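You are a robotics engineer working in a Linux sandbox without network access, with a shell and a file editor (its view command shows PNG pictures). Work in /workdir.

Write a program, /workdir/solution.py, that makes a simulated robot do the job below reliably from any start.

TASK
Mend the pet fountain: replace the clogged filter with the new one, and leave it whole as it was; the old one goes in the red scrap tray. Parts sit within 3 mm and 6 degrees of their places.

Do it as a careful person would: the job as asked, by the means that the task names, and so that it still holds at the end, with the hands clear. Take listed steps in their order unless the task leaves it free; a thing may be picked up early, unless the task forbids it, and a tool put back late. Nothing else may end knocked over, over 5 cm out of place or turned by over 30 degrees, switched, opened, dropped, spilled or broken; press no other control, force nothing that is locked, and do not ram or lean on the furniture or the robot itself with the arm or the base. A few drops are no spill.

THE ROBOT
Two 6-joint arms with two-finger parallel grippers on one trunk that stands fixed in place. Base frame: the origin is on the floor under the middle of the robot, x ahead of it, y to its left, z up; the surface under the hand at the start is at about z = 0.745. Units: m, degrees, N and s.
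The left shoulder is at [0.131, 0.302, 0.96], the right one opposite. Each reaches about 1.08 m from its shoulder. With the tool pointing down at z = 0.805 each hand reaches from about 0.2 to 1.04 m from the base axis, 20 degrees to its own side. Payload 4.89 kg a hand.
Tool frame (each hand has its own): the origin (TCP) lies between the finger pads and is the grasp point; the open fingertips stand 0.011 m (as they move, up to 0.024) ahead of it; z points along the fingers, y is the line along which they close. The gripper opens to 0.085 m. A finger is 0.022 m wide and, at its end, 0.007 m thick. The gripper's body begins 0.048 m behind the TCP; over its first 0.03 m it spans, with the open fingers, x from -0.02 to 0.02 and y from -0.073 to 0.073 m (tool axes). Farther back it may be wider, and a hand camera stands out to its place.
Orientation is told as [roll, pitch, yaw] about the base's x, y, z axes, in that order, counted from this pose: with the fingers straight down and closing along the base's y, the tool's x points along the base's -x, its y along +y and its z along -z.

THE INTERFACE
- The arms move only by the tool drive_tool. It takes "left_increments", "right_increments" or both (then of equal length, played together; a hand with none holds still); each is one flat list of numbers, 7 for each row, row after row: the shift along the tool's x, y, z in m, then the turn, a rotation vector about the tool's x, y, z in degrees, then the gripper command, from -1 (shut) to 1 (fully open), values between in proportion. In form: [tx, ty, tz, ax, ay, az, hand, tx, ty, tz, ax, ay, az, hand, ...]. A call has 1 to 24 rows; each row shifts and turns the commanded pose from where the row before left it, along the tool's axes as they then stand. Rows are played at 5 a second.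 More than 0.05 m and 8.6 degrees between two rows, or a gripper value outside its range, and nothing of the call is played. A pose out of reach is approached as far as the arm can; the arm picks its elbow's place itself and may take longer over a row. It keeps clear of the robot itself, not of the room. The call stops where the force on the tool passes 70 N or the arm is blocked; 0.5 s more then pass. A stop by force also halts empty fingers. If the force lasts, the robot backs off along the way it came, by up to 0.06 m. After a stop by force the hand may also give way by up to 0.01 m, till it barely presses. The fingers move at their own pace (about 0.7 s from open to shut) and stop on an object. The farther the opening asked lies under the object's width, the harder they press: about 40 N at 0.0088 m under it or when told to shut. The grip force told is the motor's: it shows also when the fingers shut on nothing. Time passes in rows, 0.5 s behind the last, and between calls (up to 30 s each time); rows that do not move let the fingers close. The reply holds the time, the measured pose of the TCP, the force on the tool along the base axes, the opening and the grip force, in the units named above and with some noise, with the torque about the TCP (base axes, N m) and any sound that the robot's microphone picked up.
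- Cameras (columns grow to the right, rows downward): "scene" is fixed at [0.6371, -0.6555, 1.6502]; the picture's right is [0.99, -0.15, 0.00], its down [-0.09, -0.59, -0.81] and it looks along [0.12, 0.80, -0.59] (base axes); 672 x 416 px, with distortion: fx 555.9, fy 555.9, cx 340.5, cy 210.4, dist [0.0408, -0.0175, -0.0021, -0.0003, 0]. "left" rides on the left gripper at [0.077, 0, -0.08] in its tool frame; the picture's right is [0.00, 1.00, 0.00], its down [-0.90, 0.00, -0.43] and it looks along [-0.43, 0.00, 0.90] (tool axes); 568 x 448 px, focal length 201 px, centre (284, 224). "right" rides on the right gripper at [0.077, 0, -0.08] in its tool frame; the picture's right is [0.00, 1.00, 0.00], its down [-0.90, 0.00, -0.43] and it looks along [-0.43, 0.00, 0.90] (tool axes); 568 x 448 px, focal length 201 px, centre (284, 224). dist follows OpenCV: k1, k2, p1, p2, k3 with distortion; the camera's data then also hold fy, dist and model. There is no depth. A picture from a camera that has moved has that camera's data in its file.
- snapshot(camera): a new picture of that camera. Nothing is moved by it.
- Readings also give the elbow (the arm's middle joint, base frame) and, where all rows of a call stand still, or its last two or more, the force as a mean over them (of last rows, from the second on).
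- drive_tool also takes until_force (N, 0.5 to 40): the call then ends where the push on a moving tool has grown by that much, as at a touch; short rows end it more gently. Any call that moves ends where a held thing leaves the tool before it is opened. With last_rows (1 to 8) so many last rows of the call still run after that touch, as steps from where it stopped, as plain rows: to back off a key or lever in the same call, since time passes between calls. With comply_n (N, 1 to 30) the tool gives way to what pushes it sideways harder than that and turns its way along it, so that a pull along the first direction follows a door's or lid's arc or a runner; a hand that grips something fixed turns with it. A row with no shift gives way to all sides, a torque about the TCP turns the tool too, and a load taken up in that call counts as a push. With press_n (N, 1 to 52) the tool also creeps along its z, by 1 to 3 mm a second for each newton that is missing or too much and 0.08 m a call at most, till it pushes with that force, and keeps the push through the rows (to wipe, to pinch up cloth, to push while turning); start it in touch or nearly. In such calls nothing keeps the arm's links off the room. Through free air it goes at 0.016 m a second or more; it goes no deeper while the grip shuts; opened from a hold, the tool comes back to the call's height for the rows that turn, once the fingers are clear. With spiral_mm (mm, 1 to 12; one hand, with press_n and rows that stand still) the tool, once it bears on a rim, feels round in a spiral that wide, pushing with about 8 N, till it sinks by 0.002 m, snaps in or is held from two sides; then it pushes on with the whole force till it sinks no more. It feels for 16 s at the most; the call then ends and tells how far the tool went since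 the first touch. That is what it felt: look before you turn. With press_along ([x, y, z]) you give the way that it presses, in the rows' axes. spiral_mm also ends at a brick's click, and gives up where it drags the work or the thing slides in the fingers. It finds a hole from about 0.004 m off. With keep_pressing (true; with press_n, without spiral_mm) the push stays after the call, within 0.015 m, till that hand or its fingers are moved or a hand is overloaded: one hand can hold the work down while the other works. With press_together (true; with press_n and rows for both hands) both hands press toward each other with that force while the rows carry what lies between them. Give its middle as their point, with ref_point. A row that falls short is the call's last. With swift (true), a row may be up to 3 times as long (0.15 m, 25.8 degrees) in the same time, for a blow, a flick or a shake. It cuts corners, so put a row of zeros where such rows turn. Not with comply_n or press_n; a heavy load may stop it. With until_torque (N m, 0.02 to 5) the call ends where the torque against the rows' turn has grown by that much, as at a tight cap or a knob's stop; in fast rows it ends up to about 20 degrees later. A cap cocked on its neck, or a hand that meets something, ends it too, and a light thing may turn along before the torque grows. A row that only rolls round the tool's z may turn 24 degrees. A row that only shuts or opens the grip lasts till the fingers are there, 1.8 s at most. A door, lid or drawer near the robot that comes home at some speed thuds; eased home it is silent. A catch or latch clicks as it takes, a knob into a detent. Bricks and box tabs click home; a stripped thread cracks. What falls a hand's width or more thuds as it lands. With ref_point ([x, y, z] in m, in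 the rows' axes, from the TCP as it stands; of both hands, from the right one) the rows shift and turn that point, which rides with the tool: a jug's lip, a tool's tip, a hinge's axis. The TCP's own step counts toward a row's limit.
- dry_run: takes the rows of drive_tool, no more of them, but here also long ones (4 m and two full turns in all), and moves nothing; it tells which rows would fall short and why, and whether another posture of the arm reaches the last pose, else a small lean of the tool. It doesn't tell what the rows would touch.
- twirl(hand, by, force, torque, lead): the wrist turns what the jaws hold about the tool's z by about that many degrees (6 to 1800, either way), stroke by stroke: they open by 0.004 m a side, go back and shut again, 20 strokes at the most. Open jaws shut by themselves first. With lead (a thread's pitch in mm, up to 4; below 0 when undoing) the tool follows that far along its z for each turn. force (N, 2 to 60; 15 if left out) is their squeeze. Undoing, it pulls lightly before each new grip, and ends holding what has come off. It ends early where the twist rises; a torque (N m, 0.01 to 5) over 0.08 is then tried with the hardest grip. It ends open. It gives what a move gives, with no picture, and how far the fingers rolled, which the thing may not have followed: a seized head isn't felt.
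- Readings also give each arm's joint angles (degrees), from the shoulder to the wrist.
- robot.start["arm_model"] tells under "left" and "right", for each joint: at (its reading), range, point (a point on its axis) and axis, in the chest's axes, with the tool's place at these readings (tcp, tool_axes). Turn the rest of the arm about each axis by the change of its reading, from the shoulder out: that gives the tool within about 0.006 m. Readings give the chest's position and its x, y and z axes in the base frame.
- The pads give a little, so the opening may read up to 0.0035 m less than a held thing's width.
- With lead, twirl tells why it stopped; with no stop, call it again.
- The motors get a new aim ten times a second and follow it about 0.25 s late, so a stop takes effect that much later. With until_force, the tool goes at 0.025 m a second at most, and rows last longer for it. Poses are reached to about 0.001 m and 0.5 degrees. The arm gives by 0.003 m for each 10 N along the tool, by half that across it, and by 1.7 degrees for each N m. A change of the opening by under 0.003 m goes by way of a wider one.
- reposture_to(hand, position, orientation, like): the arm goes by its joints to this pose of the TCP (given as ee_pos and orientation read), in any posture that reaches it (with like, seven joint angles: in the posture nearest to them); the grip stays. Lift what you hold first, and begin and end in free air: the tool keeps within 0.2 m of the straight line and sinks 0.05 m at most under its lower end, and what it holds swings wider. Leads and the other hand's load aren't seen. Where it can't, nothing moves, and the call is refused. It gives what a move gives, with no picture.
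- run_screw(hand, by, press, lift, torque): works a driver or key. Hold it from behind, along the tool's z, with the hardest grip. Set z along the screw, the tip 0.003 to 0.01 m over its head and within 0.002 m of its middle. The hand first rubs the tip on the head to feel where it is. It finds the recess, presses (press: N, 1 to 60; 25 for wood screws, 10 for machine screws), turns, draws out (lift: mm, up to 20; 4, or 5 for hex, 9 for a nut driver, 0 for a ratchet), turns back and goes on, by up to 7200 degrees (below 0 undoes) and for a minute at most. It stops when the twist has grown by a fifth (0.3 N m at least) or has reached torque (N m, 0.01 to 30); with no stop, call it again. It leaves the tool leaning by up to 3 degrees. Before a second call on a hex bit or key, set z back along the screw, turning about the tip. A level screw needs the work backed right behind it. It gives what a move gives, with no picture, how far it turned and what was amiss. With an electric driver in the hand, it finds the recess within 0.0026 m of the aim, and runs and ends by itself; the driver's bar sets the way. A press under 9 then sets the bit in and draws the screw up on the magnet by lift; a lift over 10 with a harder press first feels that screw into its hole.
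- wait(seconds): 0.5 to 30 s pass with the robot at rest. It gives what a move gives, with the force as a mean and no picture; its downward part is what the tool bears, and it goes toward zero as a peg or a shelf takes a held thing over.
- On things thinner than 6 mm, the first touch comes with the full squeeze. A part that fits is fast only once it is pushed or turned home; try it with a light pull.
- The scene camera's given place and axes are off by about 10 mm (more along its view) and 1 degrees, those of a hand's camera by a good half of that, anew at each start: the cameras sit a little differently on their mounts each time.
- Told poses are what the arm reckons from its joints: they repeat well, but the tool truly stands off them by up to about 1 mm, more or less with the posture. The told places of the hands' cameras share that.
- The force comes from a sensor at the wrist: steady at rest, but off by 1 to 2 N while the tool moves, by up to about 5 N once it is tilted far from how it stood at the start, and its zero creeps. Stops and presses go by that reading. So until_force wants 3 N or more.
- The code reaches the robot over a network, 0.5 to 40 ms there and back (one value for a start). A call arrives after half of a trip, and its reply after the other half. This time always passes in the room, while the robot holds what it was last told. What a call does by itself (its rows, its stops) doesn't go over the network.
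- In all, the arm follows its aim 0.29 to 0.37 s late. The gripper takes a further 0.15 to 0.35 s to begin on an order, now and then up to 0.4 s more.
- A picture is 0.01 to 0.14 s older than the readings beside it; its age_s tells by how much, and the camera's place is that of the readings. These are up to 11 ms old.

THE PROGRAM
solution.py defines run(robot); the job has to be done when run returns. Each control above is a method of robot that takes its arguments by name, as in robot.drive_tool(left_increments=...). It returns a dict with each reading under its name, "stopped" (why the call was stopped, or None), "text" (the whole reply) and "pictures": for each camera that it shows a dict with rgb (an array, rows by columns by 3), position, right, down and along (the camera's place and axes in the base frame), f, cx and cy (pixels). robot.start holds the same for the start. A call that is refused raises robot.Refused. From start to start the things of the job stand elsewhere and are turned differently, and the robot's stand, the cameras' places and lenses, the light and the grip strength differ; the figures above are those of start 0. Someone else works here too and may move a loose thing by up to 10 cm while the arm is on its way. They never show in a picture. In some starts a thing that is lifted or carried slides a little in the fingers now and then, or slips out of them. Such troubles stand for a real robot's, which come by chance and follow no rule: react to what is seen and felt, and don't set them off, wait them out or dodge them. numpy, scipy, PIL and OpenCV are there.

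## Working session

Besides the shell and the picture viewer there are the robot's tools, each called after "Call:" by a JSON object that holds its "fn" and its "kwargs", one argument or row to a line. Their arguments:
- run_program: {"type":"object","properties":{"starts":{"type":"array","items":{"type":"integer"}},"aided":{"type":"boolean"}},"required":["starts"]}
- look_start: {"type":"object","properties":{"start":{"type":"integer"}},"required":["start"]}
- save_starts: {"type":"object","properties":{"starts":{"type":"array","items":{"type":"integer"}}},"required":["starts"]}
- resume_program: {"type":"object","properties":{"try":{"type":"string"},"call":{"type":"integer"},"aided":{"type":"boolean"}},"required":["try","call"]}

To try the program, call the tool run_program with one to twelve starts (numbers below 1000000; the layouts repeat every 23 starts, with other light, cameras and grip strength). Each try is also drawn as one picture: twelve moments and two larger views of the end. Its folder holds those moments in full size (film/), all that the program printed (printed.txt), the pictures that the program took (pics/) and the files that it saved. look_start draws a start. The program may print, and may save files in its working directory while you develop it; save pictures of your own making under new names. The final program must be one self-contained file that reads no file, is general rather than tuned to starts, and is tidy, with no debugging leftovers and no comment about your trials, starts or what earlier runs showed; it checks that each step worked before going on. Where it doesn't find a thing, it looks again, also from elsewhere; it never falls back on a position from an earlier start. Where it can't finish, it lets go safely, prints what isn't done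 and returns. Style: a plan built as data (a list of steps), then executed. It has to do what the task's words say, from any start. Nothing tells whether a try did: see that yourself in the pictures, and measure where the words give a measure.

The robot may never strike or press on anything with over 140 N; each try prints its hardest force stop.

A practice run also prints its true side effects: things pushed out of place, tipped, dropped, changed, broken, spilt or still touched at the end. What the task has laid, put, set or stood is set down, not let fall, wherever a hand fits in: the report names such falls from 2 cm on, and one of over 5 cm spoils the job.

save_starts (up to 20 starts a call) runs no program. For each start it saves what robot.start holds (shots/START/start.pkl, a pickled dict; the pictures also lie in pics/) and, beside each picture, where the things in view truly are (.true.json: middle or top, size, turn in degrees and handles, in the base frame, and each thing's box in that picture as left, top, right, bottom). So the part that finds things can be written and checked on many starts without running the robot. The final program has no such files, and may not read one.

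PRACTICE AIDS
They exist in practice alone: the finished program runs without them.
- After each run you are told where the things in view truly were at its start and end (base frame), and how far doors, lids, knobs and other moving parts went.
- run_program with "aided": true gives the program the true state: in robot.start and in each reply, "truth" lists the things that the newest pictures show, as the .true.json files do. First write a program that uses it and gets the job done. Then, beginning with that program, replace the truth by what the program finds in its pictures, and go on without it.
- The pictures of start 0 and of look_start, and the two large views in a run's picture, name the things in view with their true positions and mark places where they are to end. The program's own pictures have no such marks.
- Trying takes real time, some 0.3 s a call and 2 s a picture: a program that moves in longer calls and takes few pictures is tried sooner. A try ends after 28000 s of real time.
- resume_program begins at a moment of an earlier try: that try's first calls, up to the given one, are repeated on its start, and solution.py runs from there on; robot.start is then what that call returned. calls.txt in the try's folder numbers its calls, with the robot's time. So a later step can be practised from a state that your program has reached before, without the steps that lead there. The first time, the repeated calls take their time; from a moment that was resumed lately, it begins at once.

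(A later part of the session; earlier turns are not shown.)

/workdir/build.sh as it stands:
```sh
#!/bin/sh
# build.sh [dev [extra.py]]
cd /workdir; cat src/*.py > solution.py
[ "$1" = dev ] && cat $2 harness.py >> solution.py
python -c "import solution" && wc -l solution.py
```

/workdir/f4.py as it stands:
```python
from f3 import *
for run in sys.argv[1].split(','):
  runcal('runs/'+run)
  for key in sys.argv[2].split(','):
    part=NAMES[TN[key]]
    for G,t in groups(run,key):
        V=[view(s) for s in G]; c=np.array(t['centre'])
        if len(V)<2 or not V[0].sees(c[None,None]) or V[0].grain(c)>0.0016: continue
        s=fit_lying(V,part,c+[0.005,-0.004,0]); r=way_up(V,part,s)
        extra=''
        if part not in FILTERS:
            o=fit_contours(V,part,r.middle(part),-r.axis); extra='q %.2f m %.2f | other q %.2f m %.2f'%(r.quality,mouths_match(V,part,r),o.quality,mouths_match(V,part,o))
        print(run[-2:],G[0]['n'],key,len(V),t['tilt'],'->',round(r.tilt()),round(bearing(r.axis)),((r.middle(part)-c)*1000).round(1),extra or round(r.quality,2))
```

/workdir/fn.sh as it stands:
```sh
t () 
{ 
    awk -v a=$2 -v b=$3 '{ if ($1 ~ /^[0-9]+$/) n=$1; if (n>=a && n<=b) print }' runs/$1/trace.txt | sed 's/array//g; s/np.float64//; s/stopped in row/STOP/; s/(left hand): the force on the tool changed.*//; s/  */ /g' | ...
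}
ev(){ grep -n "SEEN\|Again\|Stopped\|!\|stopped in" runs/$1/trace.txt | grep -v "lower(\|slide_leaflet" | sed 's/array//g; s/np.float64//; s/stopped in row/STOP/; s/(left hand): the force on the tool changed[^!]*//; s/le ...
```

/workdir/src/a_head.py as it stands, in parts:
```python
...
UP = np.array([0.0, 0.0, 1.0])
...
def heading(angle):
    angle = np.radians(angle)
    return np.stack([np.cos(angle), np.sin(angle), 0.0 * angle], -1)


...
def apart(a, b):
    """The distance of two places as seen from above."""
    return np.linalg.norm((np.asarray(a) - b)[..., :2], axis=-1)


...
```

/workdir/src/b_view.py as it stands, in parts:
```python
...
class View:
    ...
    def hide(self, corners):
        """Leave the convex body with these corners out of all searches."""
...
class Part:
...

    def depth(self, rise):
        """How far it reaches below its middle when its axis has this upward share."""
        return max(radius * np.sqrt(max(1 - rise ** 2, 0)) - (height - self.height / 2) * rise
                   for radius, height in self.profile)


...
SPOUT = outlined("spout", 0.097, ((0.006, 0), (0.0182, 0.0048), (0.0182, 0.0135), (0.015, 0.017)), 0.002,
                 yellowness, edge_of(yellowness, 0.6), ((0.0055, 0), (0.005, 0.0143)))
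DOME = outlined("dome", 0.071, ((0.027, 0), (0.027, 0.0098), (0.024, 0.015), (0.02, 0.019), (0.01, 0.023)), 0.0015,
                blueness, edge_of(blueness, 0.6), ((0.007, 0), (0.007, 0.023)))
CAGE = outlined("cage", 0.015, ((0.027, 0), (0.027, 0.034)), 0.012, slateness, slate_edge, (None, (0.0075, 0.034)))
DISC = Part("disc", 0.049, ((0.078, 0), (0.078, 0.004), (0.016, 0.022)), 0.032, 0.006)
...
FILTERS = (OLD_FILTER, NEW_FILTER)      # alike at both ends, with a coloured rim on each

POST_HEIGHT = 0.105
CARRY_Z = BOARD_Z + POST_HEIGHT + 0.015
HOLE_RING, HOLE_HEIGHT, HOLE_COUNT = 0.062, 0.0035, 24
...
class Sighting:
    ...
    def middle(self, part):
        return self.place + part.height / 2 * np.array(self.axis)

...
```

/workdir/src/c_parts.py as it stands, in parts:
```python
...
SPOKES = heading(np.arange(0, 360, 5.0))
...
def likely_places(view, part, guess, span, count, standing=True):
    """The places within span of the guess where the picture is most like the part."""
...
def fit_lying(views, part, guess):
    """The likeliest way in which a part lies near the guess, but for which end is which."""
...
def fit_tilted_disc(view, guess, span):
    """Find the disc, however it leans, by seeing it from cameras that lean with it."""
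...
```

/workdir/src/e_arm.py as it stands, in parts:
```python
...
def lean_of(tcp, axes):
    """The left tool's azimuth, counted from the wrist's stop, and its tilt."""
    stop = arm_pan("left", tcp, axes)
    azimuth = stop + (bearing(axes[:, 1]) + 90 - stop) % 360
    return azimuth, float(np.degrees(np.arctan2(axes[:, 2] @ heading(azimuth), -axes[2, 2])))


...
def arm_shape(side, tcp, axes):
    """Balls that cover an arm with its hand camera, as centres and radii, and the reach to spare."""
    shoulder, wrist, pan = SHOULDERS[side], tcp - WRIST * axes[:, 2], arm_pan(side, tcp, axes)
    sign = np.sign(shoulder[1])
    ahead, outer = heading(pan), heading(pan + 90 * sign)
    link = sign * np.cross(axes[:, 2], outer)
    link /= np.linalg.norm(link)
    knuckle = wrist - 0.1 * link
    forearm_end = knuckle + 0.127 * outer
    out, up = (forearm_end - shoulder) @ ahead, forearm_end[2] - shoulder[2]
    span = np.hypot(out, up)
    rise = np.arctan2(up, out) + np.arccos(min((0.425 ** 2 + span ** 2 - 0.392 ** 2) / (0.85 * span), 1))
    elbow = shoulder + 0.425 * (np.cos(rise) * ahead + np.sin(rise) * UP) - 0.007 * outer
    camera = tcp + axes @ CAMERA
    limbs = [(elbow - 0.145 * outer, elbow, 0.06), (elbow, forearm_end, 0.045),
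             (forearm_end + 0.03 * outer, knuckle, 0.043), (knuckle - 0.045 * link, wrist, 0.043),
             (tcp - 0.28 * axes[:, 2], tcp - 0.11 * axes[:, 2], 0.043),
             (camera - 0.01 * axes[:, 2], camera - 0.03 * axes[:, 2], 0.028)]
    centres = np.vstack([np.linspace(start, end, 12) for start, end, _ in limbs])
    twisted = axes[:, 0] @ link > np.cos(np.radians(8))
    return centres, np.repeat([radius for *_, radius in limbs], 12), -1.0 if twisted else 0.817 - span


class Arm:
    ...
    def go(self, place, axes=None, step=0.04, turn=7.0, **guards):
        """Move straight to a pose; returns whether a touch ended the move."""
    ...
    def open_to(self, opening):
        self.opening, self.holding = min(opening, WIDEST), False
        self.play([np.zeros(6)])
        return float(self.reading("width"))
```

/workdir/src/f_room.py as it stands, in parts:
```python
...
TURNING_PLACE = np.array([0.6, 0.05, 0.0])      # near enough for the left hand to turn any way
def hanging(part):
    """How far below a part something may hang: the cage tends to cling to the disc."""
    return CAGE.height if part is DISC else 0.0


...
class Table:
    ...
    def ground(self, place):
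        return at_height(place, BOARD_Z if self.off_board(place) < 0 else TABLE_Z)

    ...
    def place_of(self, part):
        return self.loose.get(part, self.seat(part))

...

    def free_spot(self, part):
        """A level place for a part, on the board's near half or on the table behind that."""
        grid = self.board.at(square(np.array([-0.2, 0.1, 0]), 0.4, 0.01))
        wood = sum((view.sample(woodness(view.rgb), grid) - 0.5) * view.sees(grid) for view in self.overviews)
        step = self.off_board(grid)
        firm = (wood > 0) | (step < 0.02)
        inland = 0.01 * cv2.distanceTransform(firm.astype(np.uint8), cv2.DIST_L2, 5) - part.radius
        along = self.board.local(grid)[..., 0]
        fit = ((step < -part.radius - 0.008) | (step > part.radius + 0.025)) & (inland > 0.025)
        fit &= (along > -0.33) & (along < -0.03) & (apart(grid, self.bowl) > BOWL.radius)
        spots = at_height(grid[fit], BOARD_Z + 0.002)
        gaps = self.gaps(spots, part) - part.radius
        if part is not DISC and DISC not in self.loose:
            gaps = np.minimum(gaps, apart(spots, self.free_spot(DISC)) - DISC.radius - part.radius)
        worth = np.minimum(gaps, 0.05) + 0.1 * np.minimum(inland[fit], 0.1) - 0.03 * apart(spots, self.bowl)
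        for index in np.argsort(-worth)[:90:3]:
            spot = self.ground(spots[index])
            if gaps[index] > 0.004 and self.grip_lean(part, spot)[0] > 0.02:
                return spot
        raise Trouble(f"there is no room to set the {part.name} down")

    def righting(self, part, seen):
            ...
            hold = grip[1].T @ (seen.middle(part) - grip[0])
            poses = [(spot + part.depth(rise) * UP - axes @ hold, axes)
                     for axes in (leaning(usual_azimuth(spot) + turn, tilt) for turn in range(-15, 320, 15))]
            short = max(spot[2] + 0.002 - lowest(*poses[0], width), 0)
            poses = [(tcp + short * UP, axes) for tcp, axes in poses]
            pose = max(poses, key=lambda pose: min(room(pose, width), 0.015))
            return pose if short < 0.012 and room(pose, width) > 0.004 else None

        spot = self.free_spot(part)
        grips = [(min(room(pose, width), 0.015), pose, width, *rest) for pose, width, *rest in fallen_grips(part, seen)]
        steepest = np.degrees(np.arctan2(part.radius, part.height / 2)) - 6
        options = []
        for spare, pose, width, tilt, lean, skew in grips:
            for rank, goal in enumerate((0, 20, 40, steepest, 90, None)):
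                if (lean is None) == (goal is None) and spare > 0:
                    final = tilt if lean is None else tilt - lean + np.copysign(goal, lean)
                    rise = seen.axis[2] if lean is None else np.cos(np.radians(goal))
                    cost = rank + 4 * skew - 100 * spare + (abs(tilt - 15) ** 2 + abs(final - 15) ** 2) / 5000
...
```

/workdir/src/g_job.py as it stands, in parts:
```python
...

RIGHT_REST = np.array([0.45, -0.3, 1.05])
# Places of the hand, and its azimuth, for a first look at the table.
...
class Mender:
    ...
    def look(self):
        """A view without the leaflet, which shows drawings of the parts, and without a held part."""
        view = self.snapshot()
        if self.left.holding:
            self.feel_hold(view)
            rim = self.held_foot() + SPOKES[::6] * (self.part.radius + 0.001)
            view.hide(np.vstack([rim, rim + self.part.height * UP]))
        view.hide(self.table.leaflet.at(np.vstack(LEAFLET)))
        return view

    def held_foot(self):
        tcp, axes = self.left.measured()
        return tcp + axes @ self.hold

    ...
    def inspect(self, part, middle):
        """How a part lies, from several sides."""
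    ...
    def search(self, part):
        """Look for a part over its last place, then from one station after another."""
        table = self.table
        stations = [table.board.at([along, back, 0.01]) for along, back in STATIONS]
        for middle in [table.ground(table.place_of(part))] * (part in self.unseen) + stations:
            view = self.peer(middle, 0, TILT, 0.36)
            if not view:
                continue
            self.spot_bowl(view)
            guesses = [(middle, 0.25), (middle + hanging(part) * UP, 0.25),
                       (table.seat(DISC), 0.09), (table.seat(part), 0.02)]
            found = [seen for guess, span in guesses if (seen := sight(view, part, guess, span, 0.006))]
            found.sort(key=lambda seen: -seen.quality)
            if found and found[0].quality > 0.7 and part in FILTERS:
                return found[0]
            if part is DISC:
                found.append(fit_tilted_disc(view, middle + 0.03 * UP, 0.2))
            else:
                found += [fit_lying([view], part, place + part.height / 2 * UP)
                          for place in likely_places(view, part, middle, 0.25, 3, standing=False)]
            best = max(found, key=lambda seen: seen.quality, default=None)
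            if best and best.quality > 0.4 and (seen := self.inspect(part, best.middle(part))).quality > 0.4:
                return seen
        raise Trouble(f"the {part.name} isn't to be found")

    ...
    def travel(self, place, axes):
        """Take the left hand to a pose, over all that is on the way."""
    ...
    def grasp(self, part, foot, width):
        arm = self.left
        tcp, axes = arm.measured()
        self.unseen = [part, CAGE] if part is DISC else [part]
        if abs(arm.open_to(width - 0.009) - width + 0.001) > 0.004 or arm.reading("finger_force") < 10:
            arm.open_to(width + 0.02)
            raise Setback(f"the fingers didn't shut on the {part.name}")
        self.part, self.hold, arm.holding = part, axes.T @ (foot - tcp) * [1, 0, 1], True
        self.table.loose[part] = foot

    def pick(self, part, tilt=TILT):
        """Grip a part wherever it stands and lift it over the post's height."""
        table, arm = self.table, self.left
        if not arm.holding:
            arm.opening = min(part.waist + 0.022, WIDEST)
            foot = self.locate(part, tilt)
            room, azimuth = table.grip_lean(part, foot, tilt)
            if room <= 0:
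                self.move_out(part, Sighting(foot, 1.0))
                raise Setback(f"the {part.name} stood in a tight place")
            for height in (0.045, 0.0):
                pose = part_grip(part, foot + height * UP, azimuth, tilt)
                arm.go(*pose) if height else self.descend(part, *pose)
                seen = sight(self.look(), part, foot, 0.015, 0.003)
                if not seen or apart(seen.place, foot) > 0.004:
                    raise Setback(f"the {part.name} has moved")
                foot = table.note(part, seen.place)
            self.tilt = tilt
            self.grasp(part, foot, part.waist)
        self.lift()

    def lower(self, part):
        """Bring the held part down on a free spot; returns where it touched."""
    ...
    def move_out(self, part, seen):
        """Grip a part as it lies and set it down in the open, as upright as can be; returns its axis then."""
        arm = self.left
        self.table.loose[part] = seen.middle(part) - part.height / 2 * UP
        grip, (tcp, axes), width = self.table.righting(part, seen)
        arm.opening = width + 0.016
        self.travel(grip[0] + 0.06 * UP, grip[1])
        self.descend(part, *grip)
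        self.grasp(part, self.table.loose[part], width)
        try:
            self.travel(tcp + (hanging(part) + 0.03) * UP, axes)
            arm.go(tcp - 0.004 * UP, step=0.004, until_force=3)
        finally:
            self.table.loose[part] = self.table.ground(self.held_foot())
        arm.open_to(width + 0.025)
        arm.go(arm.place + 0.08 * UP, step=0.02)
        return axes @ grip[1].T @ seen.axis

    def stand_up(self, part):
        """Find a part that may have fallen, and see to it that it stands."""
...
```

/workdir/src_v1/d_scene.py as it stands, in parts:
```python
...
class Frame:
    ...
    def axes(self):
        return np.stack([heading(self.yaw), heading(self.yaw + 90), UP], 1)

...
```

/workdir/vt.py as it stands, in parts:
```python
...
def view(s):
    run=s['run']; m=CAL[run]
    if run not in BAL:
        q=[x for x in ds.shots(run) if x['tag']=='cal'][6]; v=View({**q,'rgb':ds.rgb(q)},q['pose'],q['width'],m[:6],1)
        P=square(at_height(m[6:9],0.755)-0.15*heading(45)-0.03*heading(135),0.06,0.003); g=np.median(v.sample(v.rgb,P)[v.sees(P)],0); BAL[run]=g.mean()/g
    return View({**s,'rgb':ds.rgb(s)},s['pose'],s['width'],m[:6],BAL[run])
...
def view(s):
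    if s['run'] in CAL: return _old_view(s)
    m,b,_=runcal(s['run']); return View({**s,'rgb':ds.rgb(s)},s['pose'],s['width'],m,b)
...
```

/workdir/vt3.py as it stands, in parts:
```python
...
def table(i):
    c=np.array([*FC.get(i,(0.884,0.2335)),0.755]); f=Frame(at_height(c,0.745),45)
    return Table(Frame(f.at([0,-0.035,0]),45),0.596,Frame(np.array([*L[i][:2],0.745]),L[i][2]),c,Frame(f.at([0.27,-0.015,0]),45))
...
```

View /workdir/my/a.png

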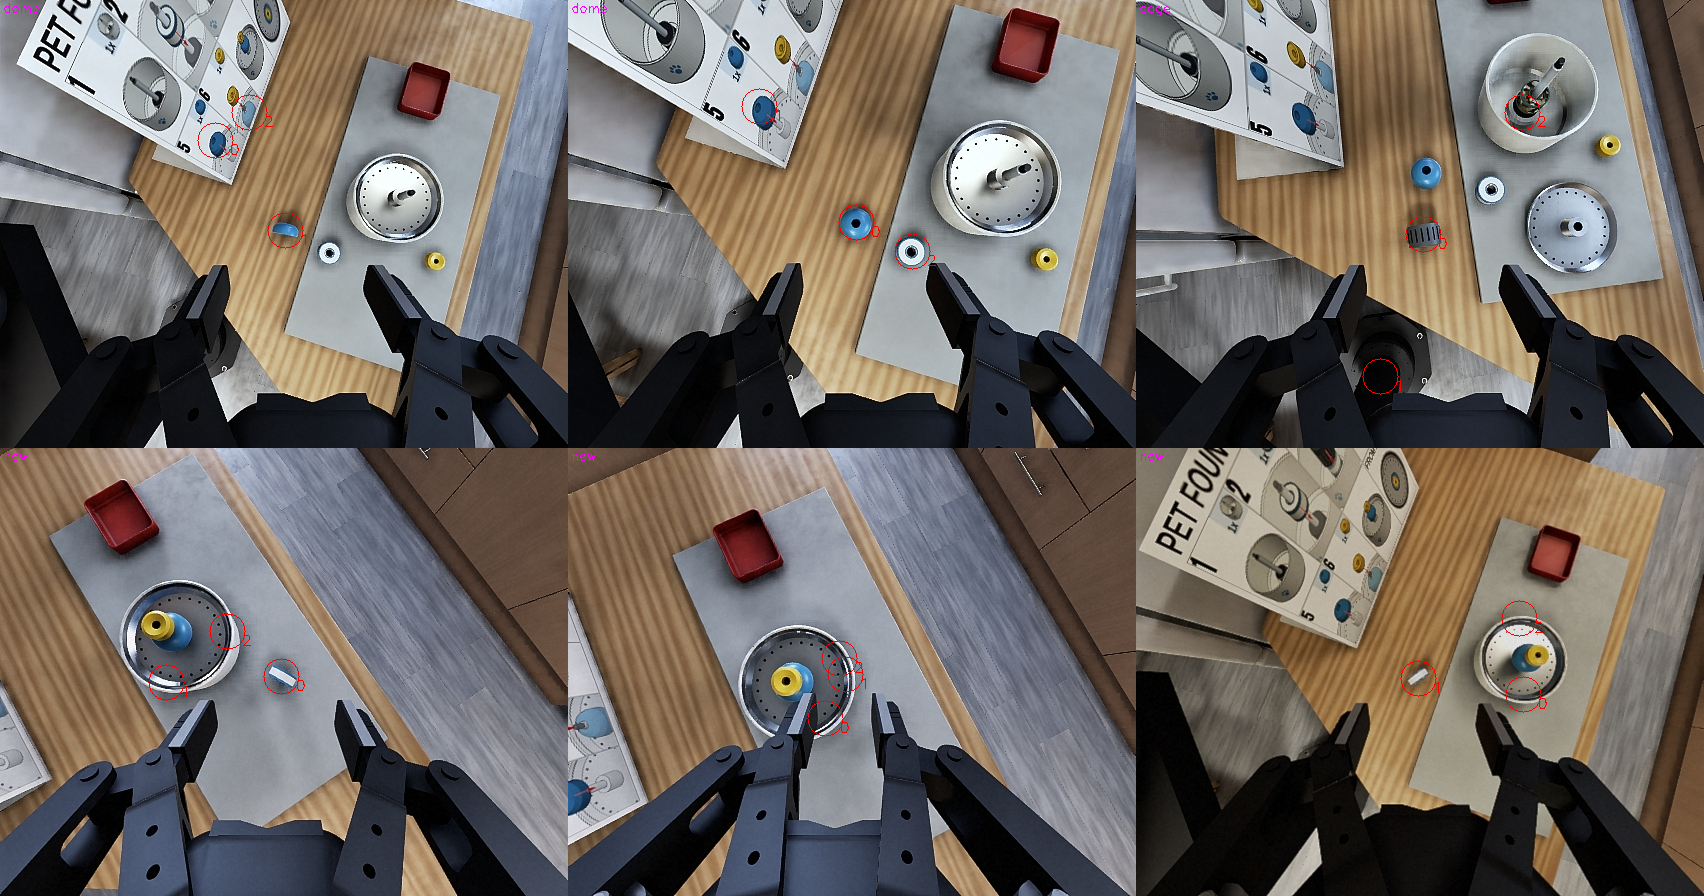

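```bash
cd /workdir; python - <<'E'
import re
def sub(f,a,b):
    s=open('src/'+f).read(); assert s.count(a)==1,(f,a,s.count(a)); open('src/'+f,'w').write(s.replace(a,b))
sub('e_arm.py','''    twisted = axes[:, 0] @ link > np.cos(np.radians(8))
''','''    twisted = axes[:, 0] @ link > np.cos(np.radians(8)) or axes[:, 2] @ outer > 0.82
''')
sub('b_view.py','''    def depth(self, rise):''','''    def hull(self, foot, margin):
        rim = foot + heading(np.arange(0, 360, 30)) * (self.radius + margin)
        return np.vstack([rim, rim + self.height * UP])

    def depth(self, rise):''')
sub('b_view.py','''
POST_HEIGHT = 0.105''','''PARTS = (*FILTERS, CAGE, DISC, DOME, SPOUT)

POST_HEIGHT = 0.105''')
sub('g_job.py','''            rim = self.held_foot() + SPOKES[::6] * (self.part.radius + 0.001)
            view.hide(np.vstack([rim, rim + self.part.height * UP]))
''','''            view.hide(self.part.hull(self.held_foot(), 0.001))
''')
sub('g_job.py','RIGHT_REST = np.array([0.45, -0.3, 1.05])','RIGHT_REST = np.array([0.42, -0.42, 1.05])')
sub('g_job.py','''            found.sort(key=lambda seen: -seen.quality)
            if found and found[0].quality > 0.7 and part in FILTERS:
                return found[0]
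            if part is DISC:
                found.append(fit_tilted_disc(view, middle + 0.03 * UP, 0.2))
            else:
                found += [fit_lying([view], part, place + part.height / 2 * UP)
                          for place in likely_places(view, part, middle, 0.25, 3, standing=False)]
            best = max(found, key=lambda seen: seen.quality, default=None)
            if best and best.quality > 0.4 and (seen := self.inspect(part, best.middle(part))).quality > 0.4:
                return seen
''','''            found = sorted(found, key=lambda seen: seen.quality)[-1:]
            if found and found[0].quality > 0.7 and part in FILTERS:
                return found[0]
            for other in PARTS:
                if other is not part and part in (*FILTERS, CAGE):     # their colours are easily mistaken
                    view.hide(other.hull(table.place_of(other), 0.01 if other is DISC else 0.002))
            if part is DISC:
                found.append(fit_tilted_disc(view, middle + 0.03 * UP, 0.2))
            else:
                found += [fit_lying([view], part, place + part.height / 2 * UP)
                          for place in likely_places(view, part, middle, 0.25, 2, standing=False)]
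            for guess in found:
                if guess.quality > 0.25:
                    seen = self.inspect(part, guess.middle(part))
                    if seen.quality > (0.4 if part in FILTERS else 0.58):
                        return seen
''')
sub('f_room.py','''    def free_spot(self, part):
        """A level place for a part, on the board's near half or on the table behind that."""''','''    def free_spot(self, part, turning=False):
        """A level place for a part, on the board's near half or on the table behind that."""''')
sub('f_room.py','''        worth = np.minimum(gaps, 0.05) + 0.1 * np.minimum(inland[fit], 0.1) - 0.03 * apart(spots, self.bowl)
''','''        worth = np.minimum(gaps, 0.05) + 0.1 * np.minimum(inland[fit], 0.1)
        worth -= 0.1 * apart(spots, TURNING_PLACE) if turning else 0.03 * apart(spots, self.bowl)
''')
sub('f_room.py','''        spot = self.free_spot(part)
        grips''','''        spot = self.free_spot(part, turning=True)
        grips''')
sub('g_job.py','''        self.grasp(part, self.table.loose[part], width)
        try:
            self.travel(tcp + (hanging(part) + 0.03) * UP, axes)
            arm.go(tcp - 0.004 * UP, step=0.004, until_force=3)
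        finally:
            self.table.loose[part] = self.table.ground(self.held_foot())
        arm.open_to(width + 0.025)
''','''        self.grasp(part, self.table.loose[part], width)
        try:
            self.travel(tcp + (hanging(part) + 0.03) * UP, axes)
            arm.go(tcp - 0.004 * UP, step=0.004, until_force=3)
        except Setback:
            if not arm.holding:
                raise
            self.lower(part)
        self.table.loose[part] = self.table.ground(self.held_foot())
        arm.open_to(width + 0.025)
''')
sub('g_job.py','''        self.part, self.hold, arm.holding = part, axes.T @ (foot - tcp) * [1, 0, 1], True
''','''        self.part, self.hold, arm.holding = part, axes.T @ (foot - tcp) * [1, 0, 1], True
        self.tilt = lean_of(tcp, axes)[1]
''')
sub('g_job.py','''            self.tilt = tilt
            self.grasp''','''            self.grasp''')
E
./build.sh; python f4.py 025_start25,025_start26,025_start31,025_start33 dome,cage,spout | cut -c1-120; ./build.sh dev
```

```text
1678 solution.py
25 303 dome 3 0 -> 3 -168 [-0.9  0.2  1.8] q 0.84 m 0.94 | other q 0.79 m 0.51
25 338 dome 3 180 -> 178 139 [-0.3  0.4 -0.3] q 0.88 m 0.97 | other q 0.76 m 0.29
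25 356 dome 3 180 -> 179 -126 [-0.6  0.6 -0.2] q 0.84 m 0.98 | other q 0.75 m 0.28
25 389 dome 3 90 -> 90 51 [-0.8  0.4  0.7] q 0.79 m 0.94 | other q 0.30 m 0.07
25 419 dome 3 90 -> 90 52 [-0.6  0.6  0.7] q 0.80 m 0.88 | other q 0.30 m -0.22
25 451 dome 3 90 -> 90 68 [-0.6  0.   0.8] q 0.77 m 0.62 | other q 0.27 m -0.17
25 482 dome 3 0 -> 4 -31 [-0.3  0.2  2.2] q 0.88 m 0.95 | other q 0.83 m 0.50
25 530 cage 3 0 -> 1 -128 [-0.3  1.4 -1.9] q 0.81 m 0.95 | other q 0.81 m 0.38
25 588 cage 3 90 -> 88 -126 [-1.2 -0.5  1. ] q 0.67 m 0.55 | other q 0.73 m 0.38
25 618 cage 3 0 -> 1 -137 [-0.1  0.5 -0.8] q 0.83 m 1.00 | other q 0.85 m 0.38
25 633 cage 3 0 -> 1 -78 [-0.3  0.9 -1. ] q 0.85 m 1.00 | other q 0.87 m 0.38
25 664 cage 3 90 -> 91 -120 [-0.9  1.4 -0.4] q 0.78 m 0.85 | other q 0.82 m 0.38
25 135 spout 3 0 -> 1 -69 [-0.3  0.4  0.7] q 0.81 m 1.00 | other q 0.80 m 0.35
25 170 spout 3 90 -> 91 -85 [0.  0.7 0. ] q 0.77 m 1.00 | other q 0.65 m -0.19
25 199 spout 3 180 -> 177 154 [-0.7  0.4 -0.3] q 0.82 m 1.00 | other q 0.81 m 0.63
25 217 spout 3 180 -> 178 153 [-0.5  0.4  0.1] q 0.80 m 1.00 | other q 0.81 m 0.63
25 246 spout 3 90 -> 91 -2 [-0.5  1.   0.8] q 0.66 m 0.88 | other q 0.61 m 0.09
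25 270 spout 3 0 -> 2 122 [-0.1  0.1  1.5] q 0.78 m 1.00 | other q 0.74 m 0.35
31 123 spout 3 0 -> 2 123 [-0.4 -0.7  1.2] q 0.77 m 1.00 | other q 0.78 m 0.38
31 151 spout 3 90 -> 93 114 [-0.2 -0.9  0.2] q 0.61 m 1.00 | other q 0.60 m 0.10
31 177 spout 4 95 -> 14 178 [-9.1 -0.8 -8.6] q 0.13 m 0.09 | other q 0.12 m -0.08
31 195 spout 4 95 -> 168 7 [-8.8  0.  -7. ] q 0.14 m 0.03 | other q 0.15 m -0.11
31 212 spout 4 95 -> 121 33 [ -0.9 -25.5 -41.2] q 0.01 m -0.18 | other q 0.02 m -0.55
31 230 spout 3 120 -> 65 168 [  1.3  -1.5 -19.1] q 0.20 m 0.11 | other q 0.26 m -0.04
31 244 spout 4 95 -> 96 30 [-12.2 -13.3 -31.1] q 0.04 m -0.00 | other q 0.06 m 0.17
31 257 spout 4 95 -> 168 8 [-9.4  0.6 -8.2] q 0.15 m 0.05 | other q 0.15 m -0.03
31 280 spout 3 120 -> 63 169 [  0.5  -0.  -25. ] q 0.21 m 0.03 | other q 0.25 m -0.04
1733 solution.py
```

```bash
cd /workdir; sed -i 's/(0.4 if part in FILTERS else 0.58)/(0.4 if part in FILTERS else 0.5)/' src/g_job.py; ./build.sh dev
```

```text
1733 solution.py
```

Call:
{"fn": "run_program", "kwargs": {
  "starts": [35,36,37,38,39,40,41,42,43,44,45,46],
  "aided": true
}}

```text
start 35: the program ran to its end; ended at 309 s after 213 calls; force stops 0; side effects: none; picture: runs/026_start35/film.png
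truly, at the start (base frame, m): new filter middle [0.728, -0.066, 0.764], turned -82.0 degrees; drinking disc middle [0.884, 0.233, 0.815], turned 45.0 degrees; blue fountain dome middle [0.884, 0.233, 0.837], turned 45.0 degrees; yellow spout middle [0.884, 0.233, 0.86], turned 45.0 degrees; pet scrap top [1.085, 0.414, 0.759], turned 45.0 degrees
truly, at the end (base frame, m): drinking disc middle [0.884, 0.233, 0.815], turned 42.0 degrees; blue fountain dome middle [0.884, 0.233, 0.837], turned 43.0 degrees; yellow spout middle [0.884, 0.233, 0.86], turned 43.0 degrees; clogged filter middle [1.07, 0.401, 0.768], turned 50.0 degrees; pet scrap top [1.084, 0.414, 0.759], turned 45.0 degrees
Again: fit the new filter, as it slipped out of the fingers.
The fountain is whole, with the new filter; the clogged one lies in the scrap tray.

start 36: the program ran to its end; ended at 669 s after 457 calls; force stops 0; side effects: none; picture: runs/026_start36/film.png
truly, at the start (base frame, m): new filter middle [0.709, 0.122, 0.764], turned -22.0 degrees; drinking disc middle [0.884, 0.233, 0.815], turned 45.0 degrees; blue fountain dome middle [0.884, 0.233, 0.837], turned 45.0 degrees; yellow spout middle [0.884, 0.233, 0.86], turned 45.0 degrees; pet scrap top [1.085, 0.414, 0.759], turned 45.0 degrees
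truly, at the end (base frame, m): drinking disc middle [0.882, 0.233, 0.815], turned 43.0 degrees; blue fountain dome middle [0.882, 0.233, 0.837], turned 46.0 degrees; yellow spout middle [0.882, 0.233, 0.86], turned 49.0 degrees; clogged filter middle [1.069, 0.401, 0.768], turned 52.0 degrees; pet scrap top [1.084, 0.415, 0.759], turned 45.0 degrees
Again: fit the cage, as the cage has moved.
Again: fit the disc, as the disc didn't slide down the post.
The fountain is whole, with the new filter; the clogged one lies in the scrap tray.

start 37: the program ran to its end; ended at 326 s after 213 calls; force stops 0; side effects: none; picture: runs/026_start37/film.png
truly, at the start (base frame, m): new filter middle [0.815, -0.025, 0.764], turned -122.0 degrees; drinking disc middle [0.919, 0.198, 0.815], turned 45.0 degrees; blue fountain dome middle [0.919, 0.198, 0.837], turned 45.0 degrees; yellow spout middle [0.919, 0.198, 0.86], turned 45.0 degrees; pet scrap top [1.121, 0.378, 0.759], turned 45.0 degrees
truly, at the end (base frame, m): drinking disc middle [0.919, 0.199, 0.815], turned 42.0 degrees; blue fountain dome middle [0.918, 0.199, 0.837], turned 46.0 degrees; yellow spout middle [0.918, 0.2, 0.86], turned 45.0 degrees; clogged filter middle [1.101, 0.36, 0.768], turned 38.0 degrees; pet scrap top [1.119, 0.378, 0.759], turned 44.0 degrees
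The fountain is whole, with the new filter; the clogged one lies in the scrap tray.

start 38: the program ran to its end; ended at 336 s after 233 calls; force stops 0; side effects: none; picture: runs/026_start38/film.png
truly, at the start (base frame, m): new filter middle [0.825, -0.023, 0.764], turned 101.0 degrees; drinking disc middle [0.884, 0.234, 0.815], turned 45.0 degrees; blue fountain dome middle [0.884, 0.234, 0.837], turned 45.0 degrees; yellow spout middle [0.884, 0.234, 0.86], turned 45.0 degrees; pet scrap top [1.085, 0.414, 0.759], turned 45.0 degrees
truly, at the end (base frame, m): drinking disc middle [0.884, 0.234, 0.815], turned 41.0 degrees; blue fountain dome middle [0.884, 0.234, 0.837], turned 41.0 degrees; yellow spout middle [0.884, 0.234, 0.86], turned 43.0 degrees; clogged filter middle [1.066, 0.4, 0.768], turned 50.0 degrees; pet scrap top [1.083, 0.416, 0.759], turned 45.0 degrees
The fountain is whole, with the new filter; the clogged one lies in the scrap tray.

start 39: the program ran to its end; ended at 258 s after 185 calls; force stops 0; side effects: none; picture: runs/026_start39/film.png
truly, at the start (base frame, m): new filter middle [0.641, -0.026, 0.754], turned -72.0 degrees; drinking disc middle [0.884, 0.234, 0.815], turned 45.0 degrees; blue fountain dome middle [0.884, 0.234, 0.837], turned 45.0 degrees; yellow spout middle [0.884, 0.234, 0.86], turned 45.0 degrees; pet scrap top [1.085, 0.414, 0.759], turned 45.0 degrees
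truly, at the end (base frame, m): filter cage middle [0.789, 0.03, 0.772], turned 24.0 degrees; new filter middle [0.884, 0.234, 0.791], turned -74.0 degrees; drinking disc middle [0.689, 0.088, 0.766], turned 26.0 degrees; blue fountain dome middle [0.661, 0.27, 0.756], turned 130.0 degrees; yellow spout middle [0.731, 0.201, 0.763], turned 63.0 degrees; clogged filter middle [1.069, 0.399, 0.768], turned 50.0 degrees; pet scrap top [1.085, 0.414, 0.759], turned 45.0 degrees; pet fountain bowl middle [0.884, 0.234, 0.807], turned 45.0 degrees; grey pet board middle [0.909, 0.209, 0.75], turned 45.0 degrees
Again: fit the cage, as the cage has moved.
Again: fit the cage, as the cage has moved.
Again: fit the cage, as the cage has moved.
Again: fit the cage, as the cage has moved.
Again: fit the cage, as the cage has moved.
Again: fit the cage, as the cage has moved.
Stopped, as 6 tries have failed. Not done: fit the cage; fit the disc; fit the dome; push the spout home; put the leaflet back.

start 40: the program ran to its end; ended at 303 s after 205 calls; force stops 0; side effects: none; picture: runs/026_start40/film.png
truly, at the start (base frame, m): new filter middle [0.762, 0.039, 0.764], turned -144.0 degrees; drinking disc middle [0.884, 0.233, 0.815], turned 45.0 degrees; blue fountain dome middle [0.884, 0.233, 0.837], turned 45.0 degrees; yellow spout middle [0.884, 0.233, 0.86], turned 45.0 degrees; pet scrap top [1.085, 0.414, 0.759], turned 45.0 degrees; pet fountain leaflet middle [0.68, 0.467, 0.878], turned 56.0 degrees
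truly, at the end (base frame, m): drinking disc middle [0.884, 0.233, 0.815], turned 44.0 degrees; blue fountain dome middle [0.883, 0.233, 0.837], turned 44.0 degrees; yellow spout middle [0.884, 0.233, 0.86], turned 44.0 degrees; clogged filter middle [1.07, 0.398, 0.768], turned 49.0 degrees; pet scrap top [1.085, 0.414, 0.759], turned 45.0 degrees
The fountain is whole, with the new filter; the clogged one lies in the scrap tray.

start 41: the program ran to its end; ended at 334 s after 231 calls; force stops 0; side effects: none; picture: runs/026_start41/film.png
truly, at the start (base frame, m): new filter middle [0.671, 0.091, 0.764], turned -131.0 degrees; drinking disc middle [0.884, 0.233, 0.815], turned 45.0 degrees; blue fountain dome middle [0.884, 0.233, 0.837], turned 45.0 degrees; yellow spout middle [0.884, 0.233, 0.86], turned 45.0 degrees; pet scrap top [1.085, 0.414, 0.759], turned 45.0 degrees
truly, at the end (base frame, m): drinking disc middle [0.884, 0.233, 0.815], turned 45.0 degrees; blue fountain dome middle [0.883, 0.233, 0.837], turned 48.0 degrees; yellow spout middle [0.884, 0.233, 0.86], turned 46.0 degrees; clogged filter middle [1.068, 0.401, 0.768], turned 47.0 degrees; pet scrap top [1.084, 0.415, 0.759], turned 45.0 degrees
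The fountain is whole, with the new filter; the clogged one lies in the scrap tray.

start 42: the program ran to its end; ended at 329 s after 228 calls; force stops 0; side effects: none; picture: runs/026_start42/film.png
truly, at the start (base frame, m): new filter middle [0.636, 0.09, 0.764], turned 40.0 degrees; drinking disc middle [0.849, 0.339, 0.815], turned 45.0 degrees; blue fountain dome middle [0.849, 0.339, 0.837], turned 45.0 degrees; yellow spout middle [0.849, 0.339, 0.86], turned 45.0 degrees; pet scrap top [1.05, 0.52, 0.759], turned 45.0 degrees; pet fountain leaflet middle [0.671, 0.566, 0.878], turned 34.0 degrees
truly, at the end (base frame, m): drinking disc middle [0.849, 0.339, 0.815], turned 45.0 degrees; blue fountain dome middle [0.848, 0.339, 0.837], turned 44.0 degrees; yellow spout middle [0.848, 0.339, 0.86], turned 45.0 degrees; clogged filter middle [1.032, 0.505, 0.768], turned 50.0 degrees; pet scrap top [1.049, 0.521, 0.759], turned 45.0 degrees
The fountain is whole, with the new filter; the clogged one lies in the scrap tray.

start 43: the program ran to its end; ended at 345 s after 231 calls; force stops 0; side effects: none; picture: runs/026_start43/film.png
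truly, at the start (base frame, m): new filter middle [0.764, -0.048, 0.764], turned -66.0 degrees; drinking disc middle [0.884, 0.234, 0.815], turned 45.0 degrees; blue fountain dome middle [0.884, 0.234, 0.837], turned 45.0 degrees; yellow spout middle [0.884, 0.234, 0.86], turned 45.0 degrees; pet scrap top [1.085, 0.414, 0.759], turned 45.0 degrees; pet fountain leaflet middle [0.684, 0.434, 0.878], turned 41.0 degrees
truly, at the end (base frame, m): drinking disc middle [0.885, 0.234, 0.815], turned 42.0 degrees; blue fountain dome middle [0.884, 0.234, 0.837], turned 44.0 degrees; yellow spout middle [0.884, 0.234, 0.86], turned 46.0 degrees; clogged filter middle [1.069, 0.4, 0.768], turned 49.0 degrees; pet scrap top [1.084, 0.415, 0.759], turned 45.0 degrees
The fountain is whole, with the new filter; the clogged one lies in the scrap tray.

start 44: the program ran to its end; ended at 365 s after 235 calls; force stops 0; side effects: none; picture: runs/026_start44/film.png
truly, at the start (base frame, m): new filter middle [0.66, 0.052, 0.764], turned 64.0 degrees; drinking disc middle [0.884, 0.233, 0.815], turned 45.0 degrees; blue fountain dome middle [0.884, 0.233, 0.837], turned 45.0 degrees; yellow spout middle [0.884, 0.233, 0.86], turned 45.0 degrees; pet scrap top [1.085, 0.414, 0.759], turned 45.0 degrees
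truly, at the end (base frame, m): drinking disc middle [0.883, 0.235, 0.815], turned 41.0 degrees; blue fountain dome middle [0.884, 0.235, 0.837], turned 44.0 degrees; yellow spout middle [0.884, 0.235, 0.86], turned 46.0 degrees; clogged filter middle [1.07, 0.4, 0.768], turned 50.0 degrees; pet scrap top [1.085, 0.414, 0.759], turned 45.0 degrees
The fountain is whole, with the new filter; the clogged one lies in the scrap tray.

start 45: the program ran to its end; ended at 318 s after 216 calls; force stops 0; side effects: none; picture: runs/026_start45/film.png
truly, at the start (base frame, m): new filter middle [0.765, -0.017, 0.764], turned 145.0 degrees; drinking disc middle [0.884, 0.233, 0.815], turned 45.0 degrees; blue fountain dome middle [0.884, 0.233, 0.837], turned 45.0 degrees; yellow spout middle [0.884, 0.233, 0.86], turned 45.0 degrees; pet scrap top [1.085, 0.414, 0.759], turned 45.0 degrees; pet fountain leaflet middle [0.662, 0.454, 0.878], turned 53.0 degrees
truly, at the end (base frame, m): drinking disc middle [0.885, 0.234, 0.815], turned 35.0 degrees; blue fountain dome middle [0.884, 0.234, 0.837], turned 44.0 degrees; yellow spout middle [0.884, 0.233, 0.86], turned 45.0 degrees; clogged filter middle [1.069, 0.401, 0.768], turned 50.0 degrees; pet scrap top [1.084, 0.415, 0.759], turned 45.0 degrees
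Again: fit the new filter, as the new filter has moved.
The fountain is whole, with the new filter; the clogged one lies in the scrap tray.

start 46: the program ran to its end; ended at 286 s after 217 calls; force stops 0; side effects: none; picture: runs/026_start46/film.png
truly, at the start (base frame, m): new filter middle [0.508, 0.173, 0.754], turned -21.0 degrees; drinking disc middle [0.742, 0.445, 0.815], turned 45.0 degrees; blue fountain dome middle [0.742, 0.445, 0.837], turned 45.0 degrees; yellow spout middle [0.742, 0.445, 0.86], turned 45.0 degrees; pet scrap top [0.944, 0.626, 0.759], turned 45.0 degrees; pet fountain leaflet middle [0.592, 0.775, 0.878], turned 55.0 degrees; pet fountain bowl middle [0.742, 0.445, 0.807], turned 45.0 degrees; grey pet board middle [0.767, 0.421, 0.75], turned 45.0 degrees
truly, at the end (base frame, m): drinking disc middle [0.742, 0.446, 0.815], turned 46.0 degrees; blue fountain dome middle [0.741, 0.445, 0.837], turned 46.0 degrees; yellow spout middle [0.742, 0.446, 0.86], turned 46.0 degrees; clogged filter middle [0.928, 0.611, 0.768], turned 51.0 degrees; pet scrap top [0.943, 0.626, 0.759], turned 45.0 degrees
The fountain is whole, with the new filter; the clogged one lies in the scrap tray.
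```

```bash
cd /workdir; . ./fn.sh; t 026_start39 148 170; echo; ev 026_start36; echo; ev 026_start35; for r in runs/026_*; do echo $r $(grep -c snap $r/trace.txt) $(grep -c leant $r/trace.txt) $(grep -c thud $r/trace.txt); done
```

```text
148 223.9 l fit_cage/pick(disc)/descend(disc) [0.7848, 0.0288, 0.8215] F [-0.7, -0.4, 0.4] w 0.054 0.1 {'until_force': 6} 
 sight disc [0.789 0.03 0.789] 0.015 -> (([0.7896, 0.0298, 0.7865]), (1.0), 1.3)
150 226.2 l fit_cage/pick(disc)/grasp(disc)/open_to [0.7847, 0.0288, 0.8214] F [-1.1, -0.2, 0.1] w 0.0312 30.6 
151 228.7 l fit_cage/pick(disc)/lift/carry [0.7854, 0.029, 0.9412] F [-0.2, -0.3, -1.9] w 0.0312 30.5 
152 230.3 l fit_cage/lower(disc)/carry [0.6858, 0.0864, 0.9411] F [-0.7, -0.6, -1.4] w 0.0312 30.0 
 sight disc [0.69 0.087 0.909] 0.015 -> (([0.6906, 0.0871, 0.9066]), (0.94), 0.5)
154 232.1 l fit_cage/lower(disc)/carry [0.6848, 0.0865, 0.8733] F [-0.4, -0.1, -0.6] w 0.0312 30.8 
155 236.7 l fit_cage/lower(disc)/carry [0.6858, 0.087, 0.7883] F [-0.4, 0.0, -0.7] w 0.0312 30.2 {'until_force': 3} STOP 20 
156 238.1 l fit_cage/let_go(disc)/open_to [0.6853, 0.0872, 0.7883] F [-0.5, -0.1, 0.1] w 0.0524 0.1 
157 239.6 l fit_cage/let_go(disc) [0.6854, 0.087, 0.8681] F [-0.6, -0.1, -0.1] w 0.0524 0.0 
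 sight disc [0.691 0.088 0.755] 0.02 -> (([0.689 , 0.0877, 0.7535]), (1.0), 0.2)
159 241.6 l fit_cage/fit(cage)/pick(cage)/locate(cage)/travel [0.6848, 0.0871, 0.9151] F [-0.3, -0.2, -0.1] w 0.0764 0.0 
160 242.9 l fit_cage/fit(cage)/pick(cage)/locate(cage)/travel [0.7864, 0.0304, 0.9142] F [-0.9, 0.1, -0.4] w 0.0764 0.1 
161 243.8 l fit_cage/fit(cage)/pick(cage)/locate(cage)/travel [0.7865, 0.0295, 0.901] F [-0.6, -0.1, 0.0] w 0.0764 0.0 
 sight cage [0.79 0.03 0.755] 0.02 -> None
 sight cage [0.79 0.03 0.755] 0.13 -> (([0.789 , 0.0296, 0.7535]), 0.85, 0.0)
163 245.0 l fit_cage/fit(cage)/pick(cage) [0.7854, 0.0299, 0.8364] F [-0.3, 0.0, 0.3] w 0.0764 0.0 
 sight cage [0.789 0.03 0.755] 0.015 -> None
Again: fit the cage, as the cage has moved.
165 246.2 l fit_cage/fit(cage)/pick(cage)/locate(cage)/travel [0.7859, 0.0297, 0.9005] F [-0.5, -0.1, -0.5] w 0.0764 0.0 
 sight cage [0.789 0.03 0.755] 0.02 -> None
 sight cage [0.789 0.03 0.755] 0.13 -> (([0.7904, 0.0294, 0.7549]), 0.65, 0.0)
167 247.4 l fit_cage/fit(cage)/pick(cage) [0.7872, 0.0296, 0.8359] F [-0.7, -0.4, -0.2] w 0.0764 0.1 
 sight cage [0.79 0.029 0.755] 0.015 -> None
Again: fit the cage, as the cage has moved.
169 248.7 l fit_cage/fit(cage)/pick(cage)/locate(cage)/travel [0.7875, 0.0297, 0.9002] F [-0.7, 0.1, -0.5] w 0.0764 0.0 
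 sight cage [0.79 0.029 0.755] 0.02 -> None
 sight cage [0.79 0.029 0.755] 0.13 -> (([0.7889, 0.0296, 0.7543]), 0.74, 0.0)

 50 79.3 l take_off(spout)/pick(spout)/lift/carry [0.8795, 0.2297, 0.9021] F [-0.6, -0.3, -0.1] !heard: pop
119 175.2 l scrap(clogged)/carry [1.0642, 0.3962, 0.7886] F [-1.1, 0.5, 1.2] {'until_force': 3} STOP 12 
138 199.2 l fit(new)/slide_on(new) [0.882, 0.2319, 0.8111] F [-1.3, 0.2, 1.6] {'until_force': 8} STOP 20 
Again: fit the cage, as the cage has moved.
167 231.7 l fit_cage/fit(cage)/slide_on(cage) [0.8805, 0.2315, 0.806] F [-0.4, 0.1, 1.3] {'until_force': 8} STOP 23 
186 257.2 l fit(disc)/slide_on(disc) [0.8787, 0.2307, 0.8414] F [-0.5, 0.0, 1.6] {'until_force': 8} STOP 23 
187 263.2 l fit(disc)/slide_on(disc) [0.8793, 0.2306, 0.8412] F [-1.2, 0.3, 1.6] {'press_n': 8, 'spiral_mm': 4, 'press_along': [-0.5015107371594574, -0.0015099733151174993, 0.8651501028690718]} STOP 2
188 264.3 l fit(disc)/slide_on(disc) [0.8793, 0.2305, 0.8412] F [-1.1, -0.2, 1.7] {'until_force': 8} STOP 3 
189 269.1 l fit(disc)/slide_on(disc) [0.8775, 0.2299, 0.841] F [-0.4, 0.0, 0.4] {'press_n': 8, 'spiral_mm': 4, 'press_along': [-0.49999999999999994, -0.0015114987028135018, 0.8660240847526538]} STOP 2
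190 270.3 l fit(disc)/slide_on(disc) [0.8776, 0.2301, 0.841] F [-0.9, 0.3, 1.2] {'until_force': 8} STOP 3 
Again: fit the disc, as the disc didn't slide down the post.
229 332.3 l recover(cage)/stand_up(cage)/move_out(cage) [0.6127, 0.0743, 0.7875] F [-0.4, -0.7, 2.6] {'until_force': 3} STOP 9 
276 400.7 l recover(cage)/stand_up(cage)/move_out(cage) [0.6162, 0.0737, 0.7864] F [0.0, -1.8, 2.1] {'until_force': 3} STOP 9 
305 447.5 l recover(cage)/stand_up(cage)/move_out(cage) [0.6056, 0.0801, 0.7898] F [-1.2, -0.3, 1.5] {'until_force': 3} STOP 9 
346 515.1 l recover(cage)/stand_up(cage)/move_out(cage) [0.6224, 0.0866, 0.7859] F [0.5, -1.4, 0.3] {'until_force': 3} STOP 9 
383 563.1 l fit(disc)/fit_cage/fit(cage)/slide_on(cage) [0.8799, 0.2313, 0.8063] F [-1.8, 0.1, 1.4] {'until_force': 8} STOP 23 
402 588.0 l fit(disc)/slide_on(disc) [0.8777, 0.2307, 0.8359] F [-0.7, -0.9, 1.4] {'until_force': 8} STOP 23 
420 613.2 l fit(dome)/slide_on(dome) [0.8788, 0.2305, 0.8519] F [-0.6, 0.3, 0.8] {'until_force': 8} STOP 12 
437 631.8 l fit(spout)/slide_on(spout) [0.8773, 0.2292, 0.8802] F [-2.3, 1.1, 14.3] {'until_force': 15} !heard: snap

 50 81.3 l take_off(spout)/pick(spout)/lift/carry [0.8811, 0.2322, 0.903] F [-0.2, -0.8, -1.1] !heard: pop
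103 153.3 l scrap(clogged)/carry [1.0671, 0.3983, 0.7855] F [0.0, -0.7, 0.4] {'until_force': 3} STOP 13 
116 170.0 l fit(new)/pick(new)/lift/carry [0.725, -0.0659, 0.9006] F [-0.6, -0.8, 0.0] STOP 9 (left hand): the held thing left the tool; the comman
Again: fit the new filter, as it slipped out of the fingers.
134 193.3 l fit(new)/slide_on(new) [0.8803, 0.2326, 0.8095] F [-0.4, -1.0, 0.9] {'until_force': 8} STOP 21 
157 226.1 l fit_cage/slide_on(disc) [0.8815, 0.2321, 0.8354] F [0.0, -1.0, -1.6] {'until_force': 8} STOP 23 
175 249.0 l fit(dome)/slide_on(dome) [0.8798, 0.232, 0.8516] F [0.0, -0.9, 0.4] {'until_force': 8} STOP 12 
193 269.6 l fit(spout)/slide_on(spout) [0.88, 0.2317, 0.8793] F [0.6, -1.2, 0.5] {'until_force': 15} STOP 7 !heard: snap
runs/026_start35 1 0 0
runs/026_start36 1 0 0
runs/026_start37 1 0 0
runs/026_start38 1 0 0
runs/026_start39 0 0 0
runs/026_start40 1 0 0
runs/026_start41 1 0 0
runs/026_start42 1 0 0
runs/026_start43 1 0 0
runs/026_start44 1 0 0
runs/026_start45 1 0 0
runs/026_start46 1 0 0
```

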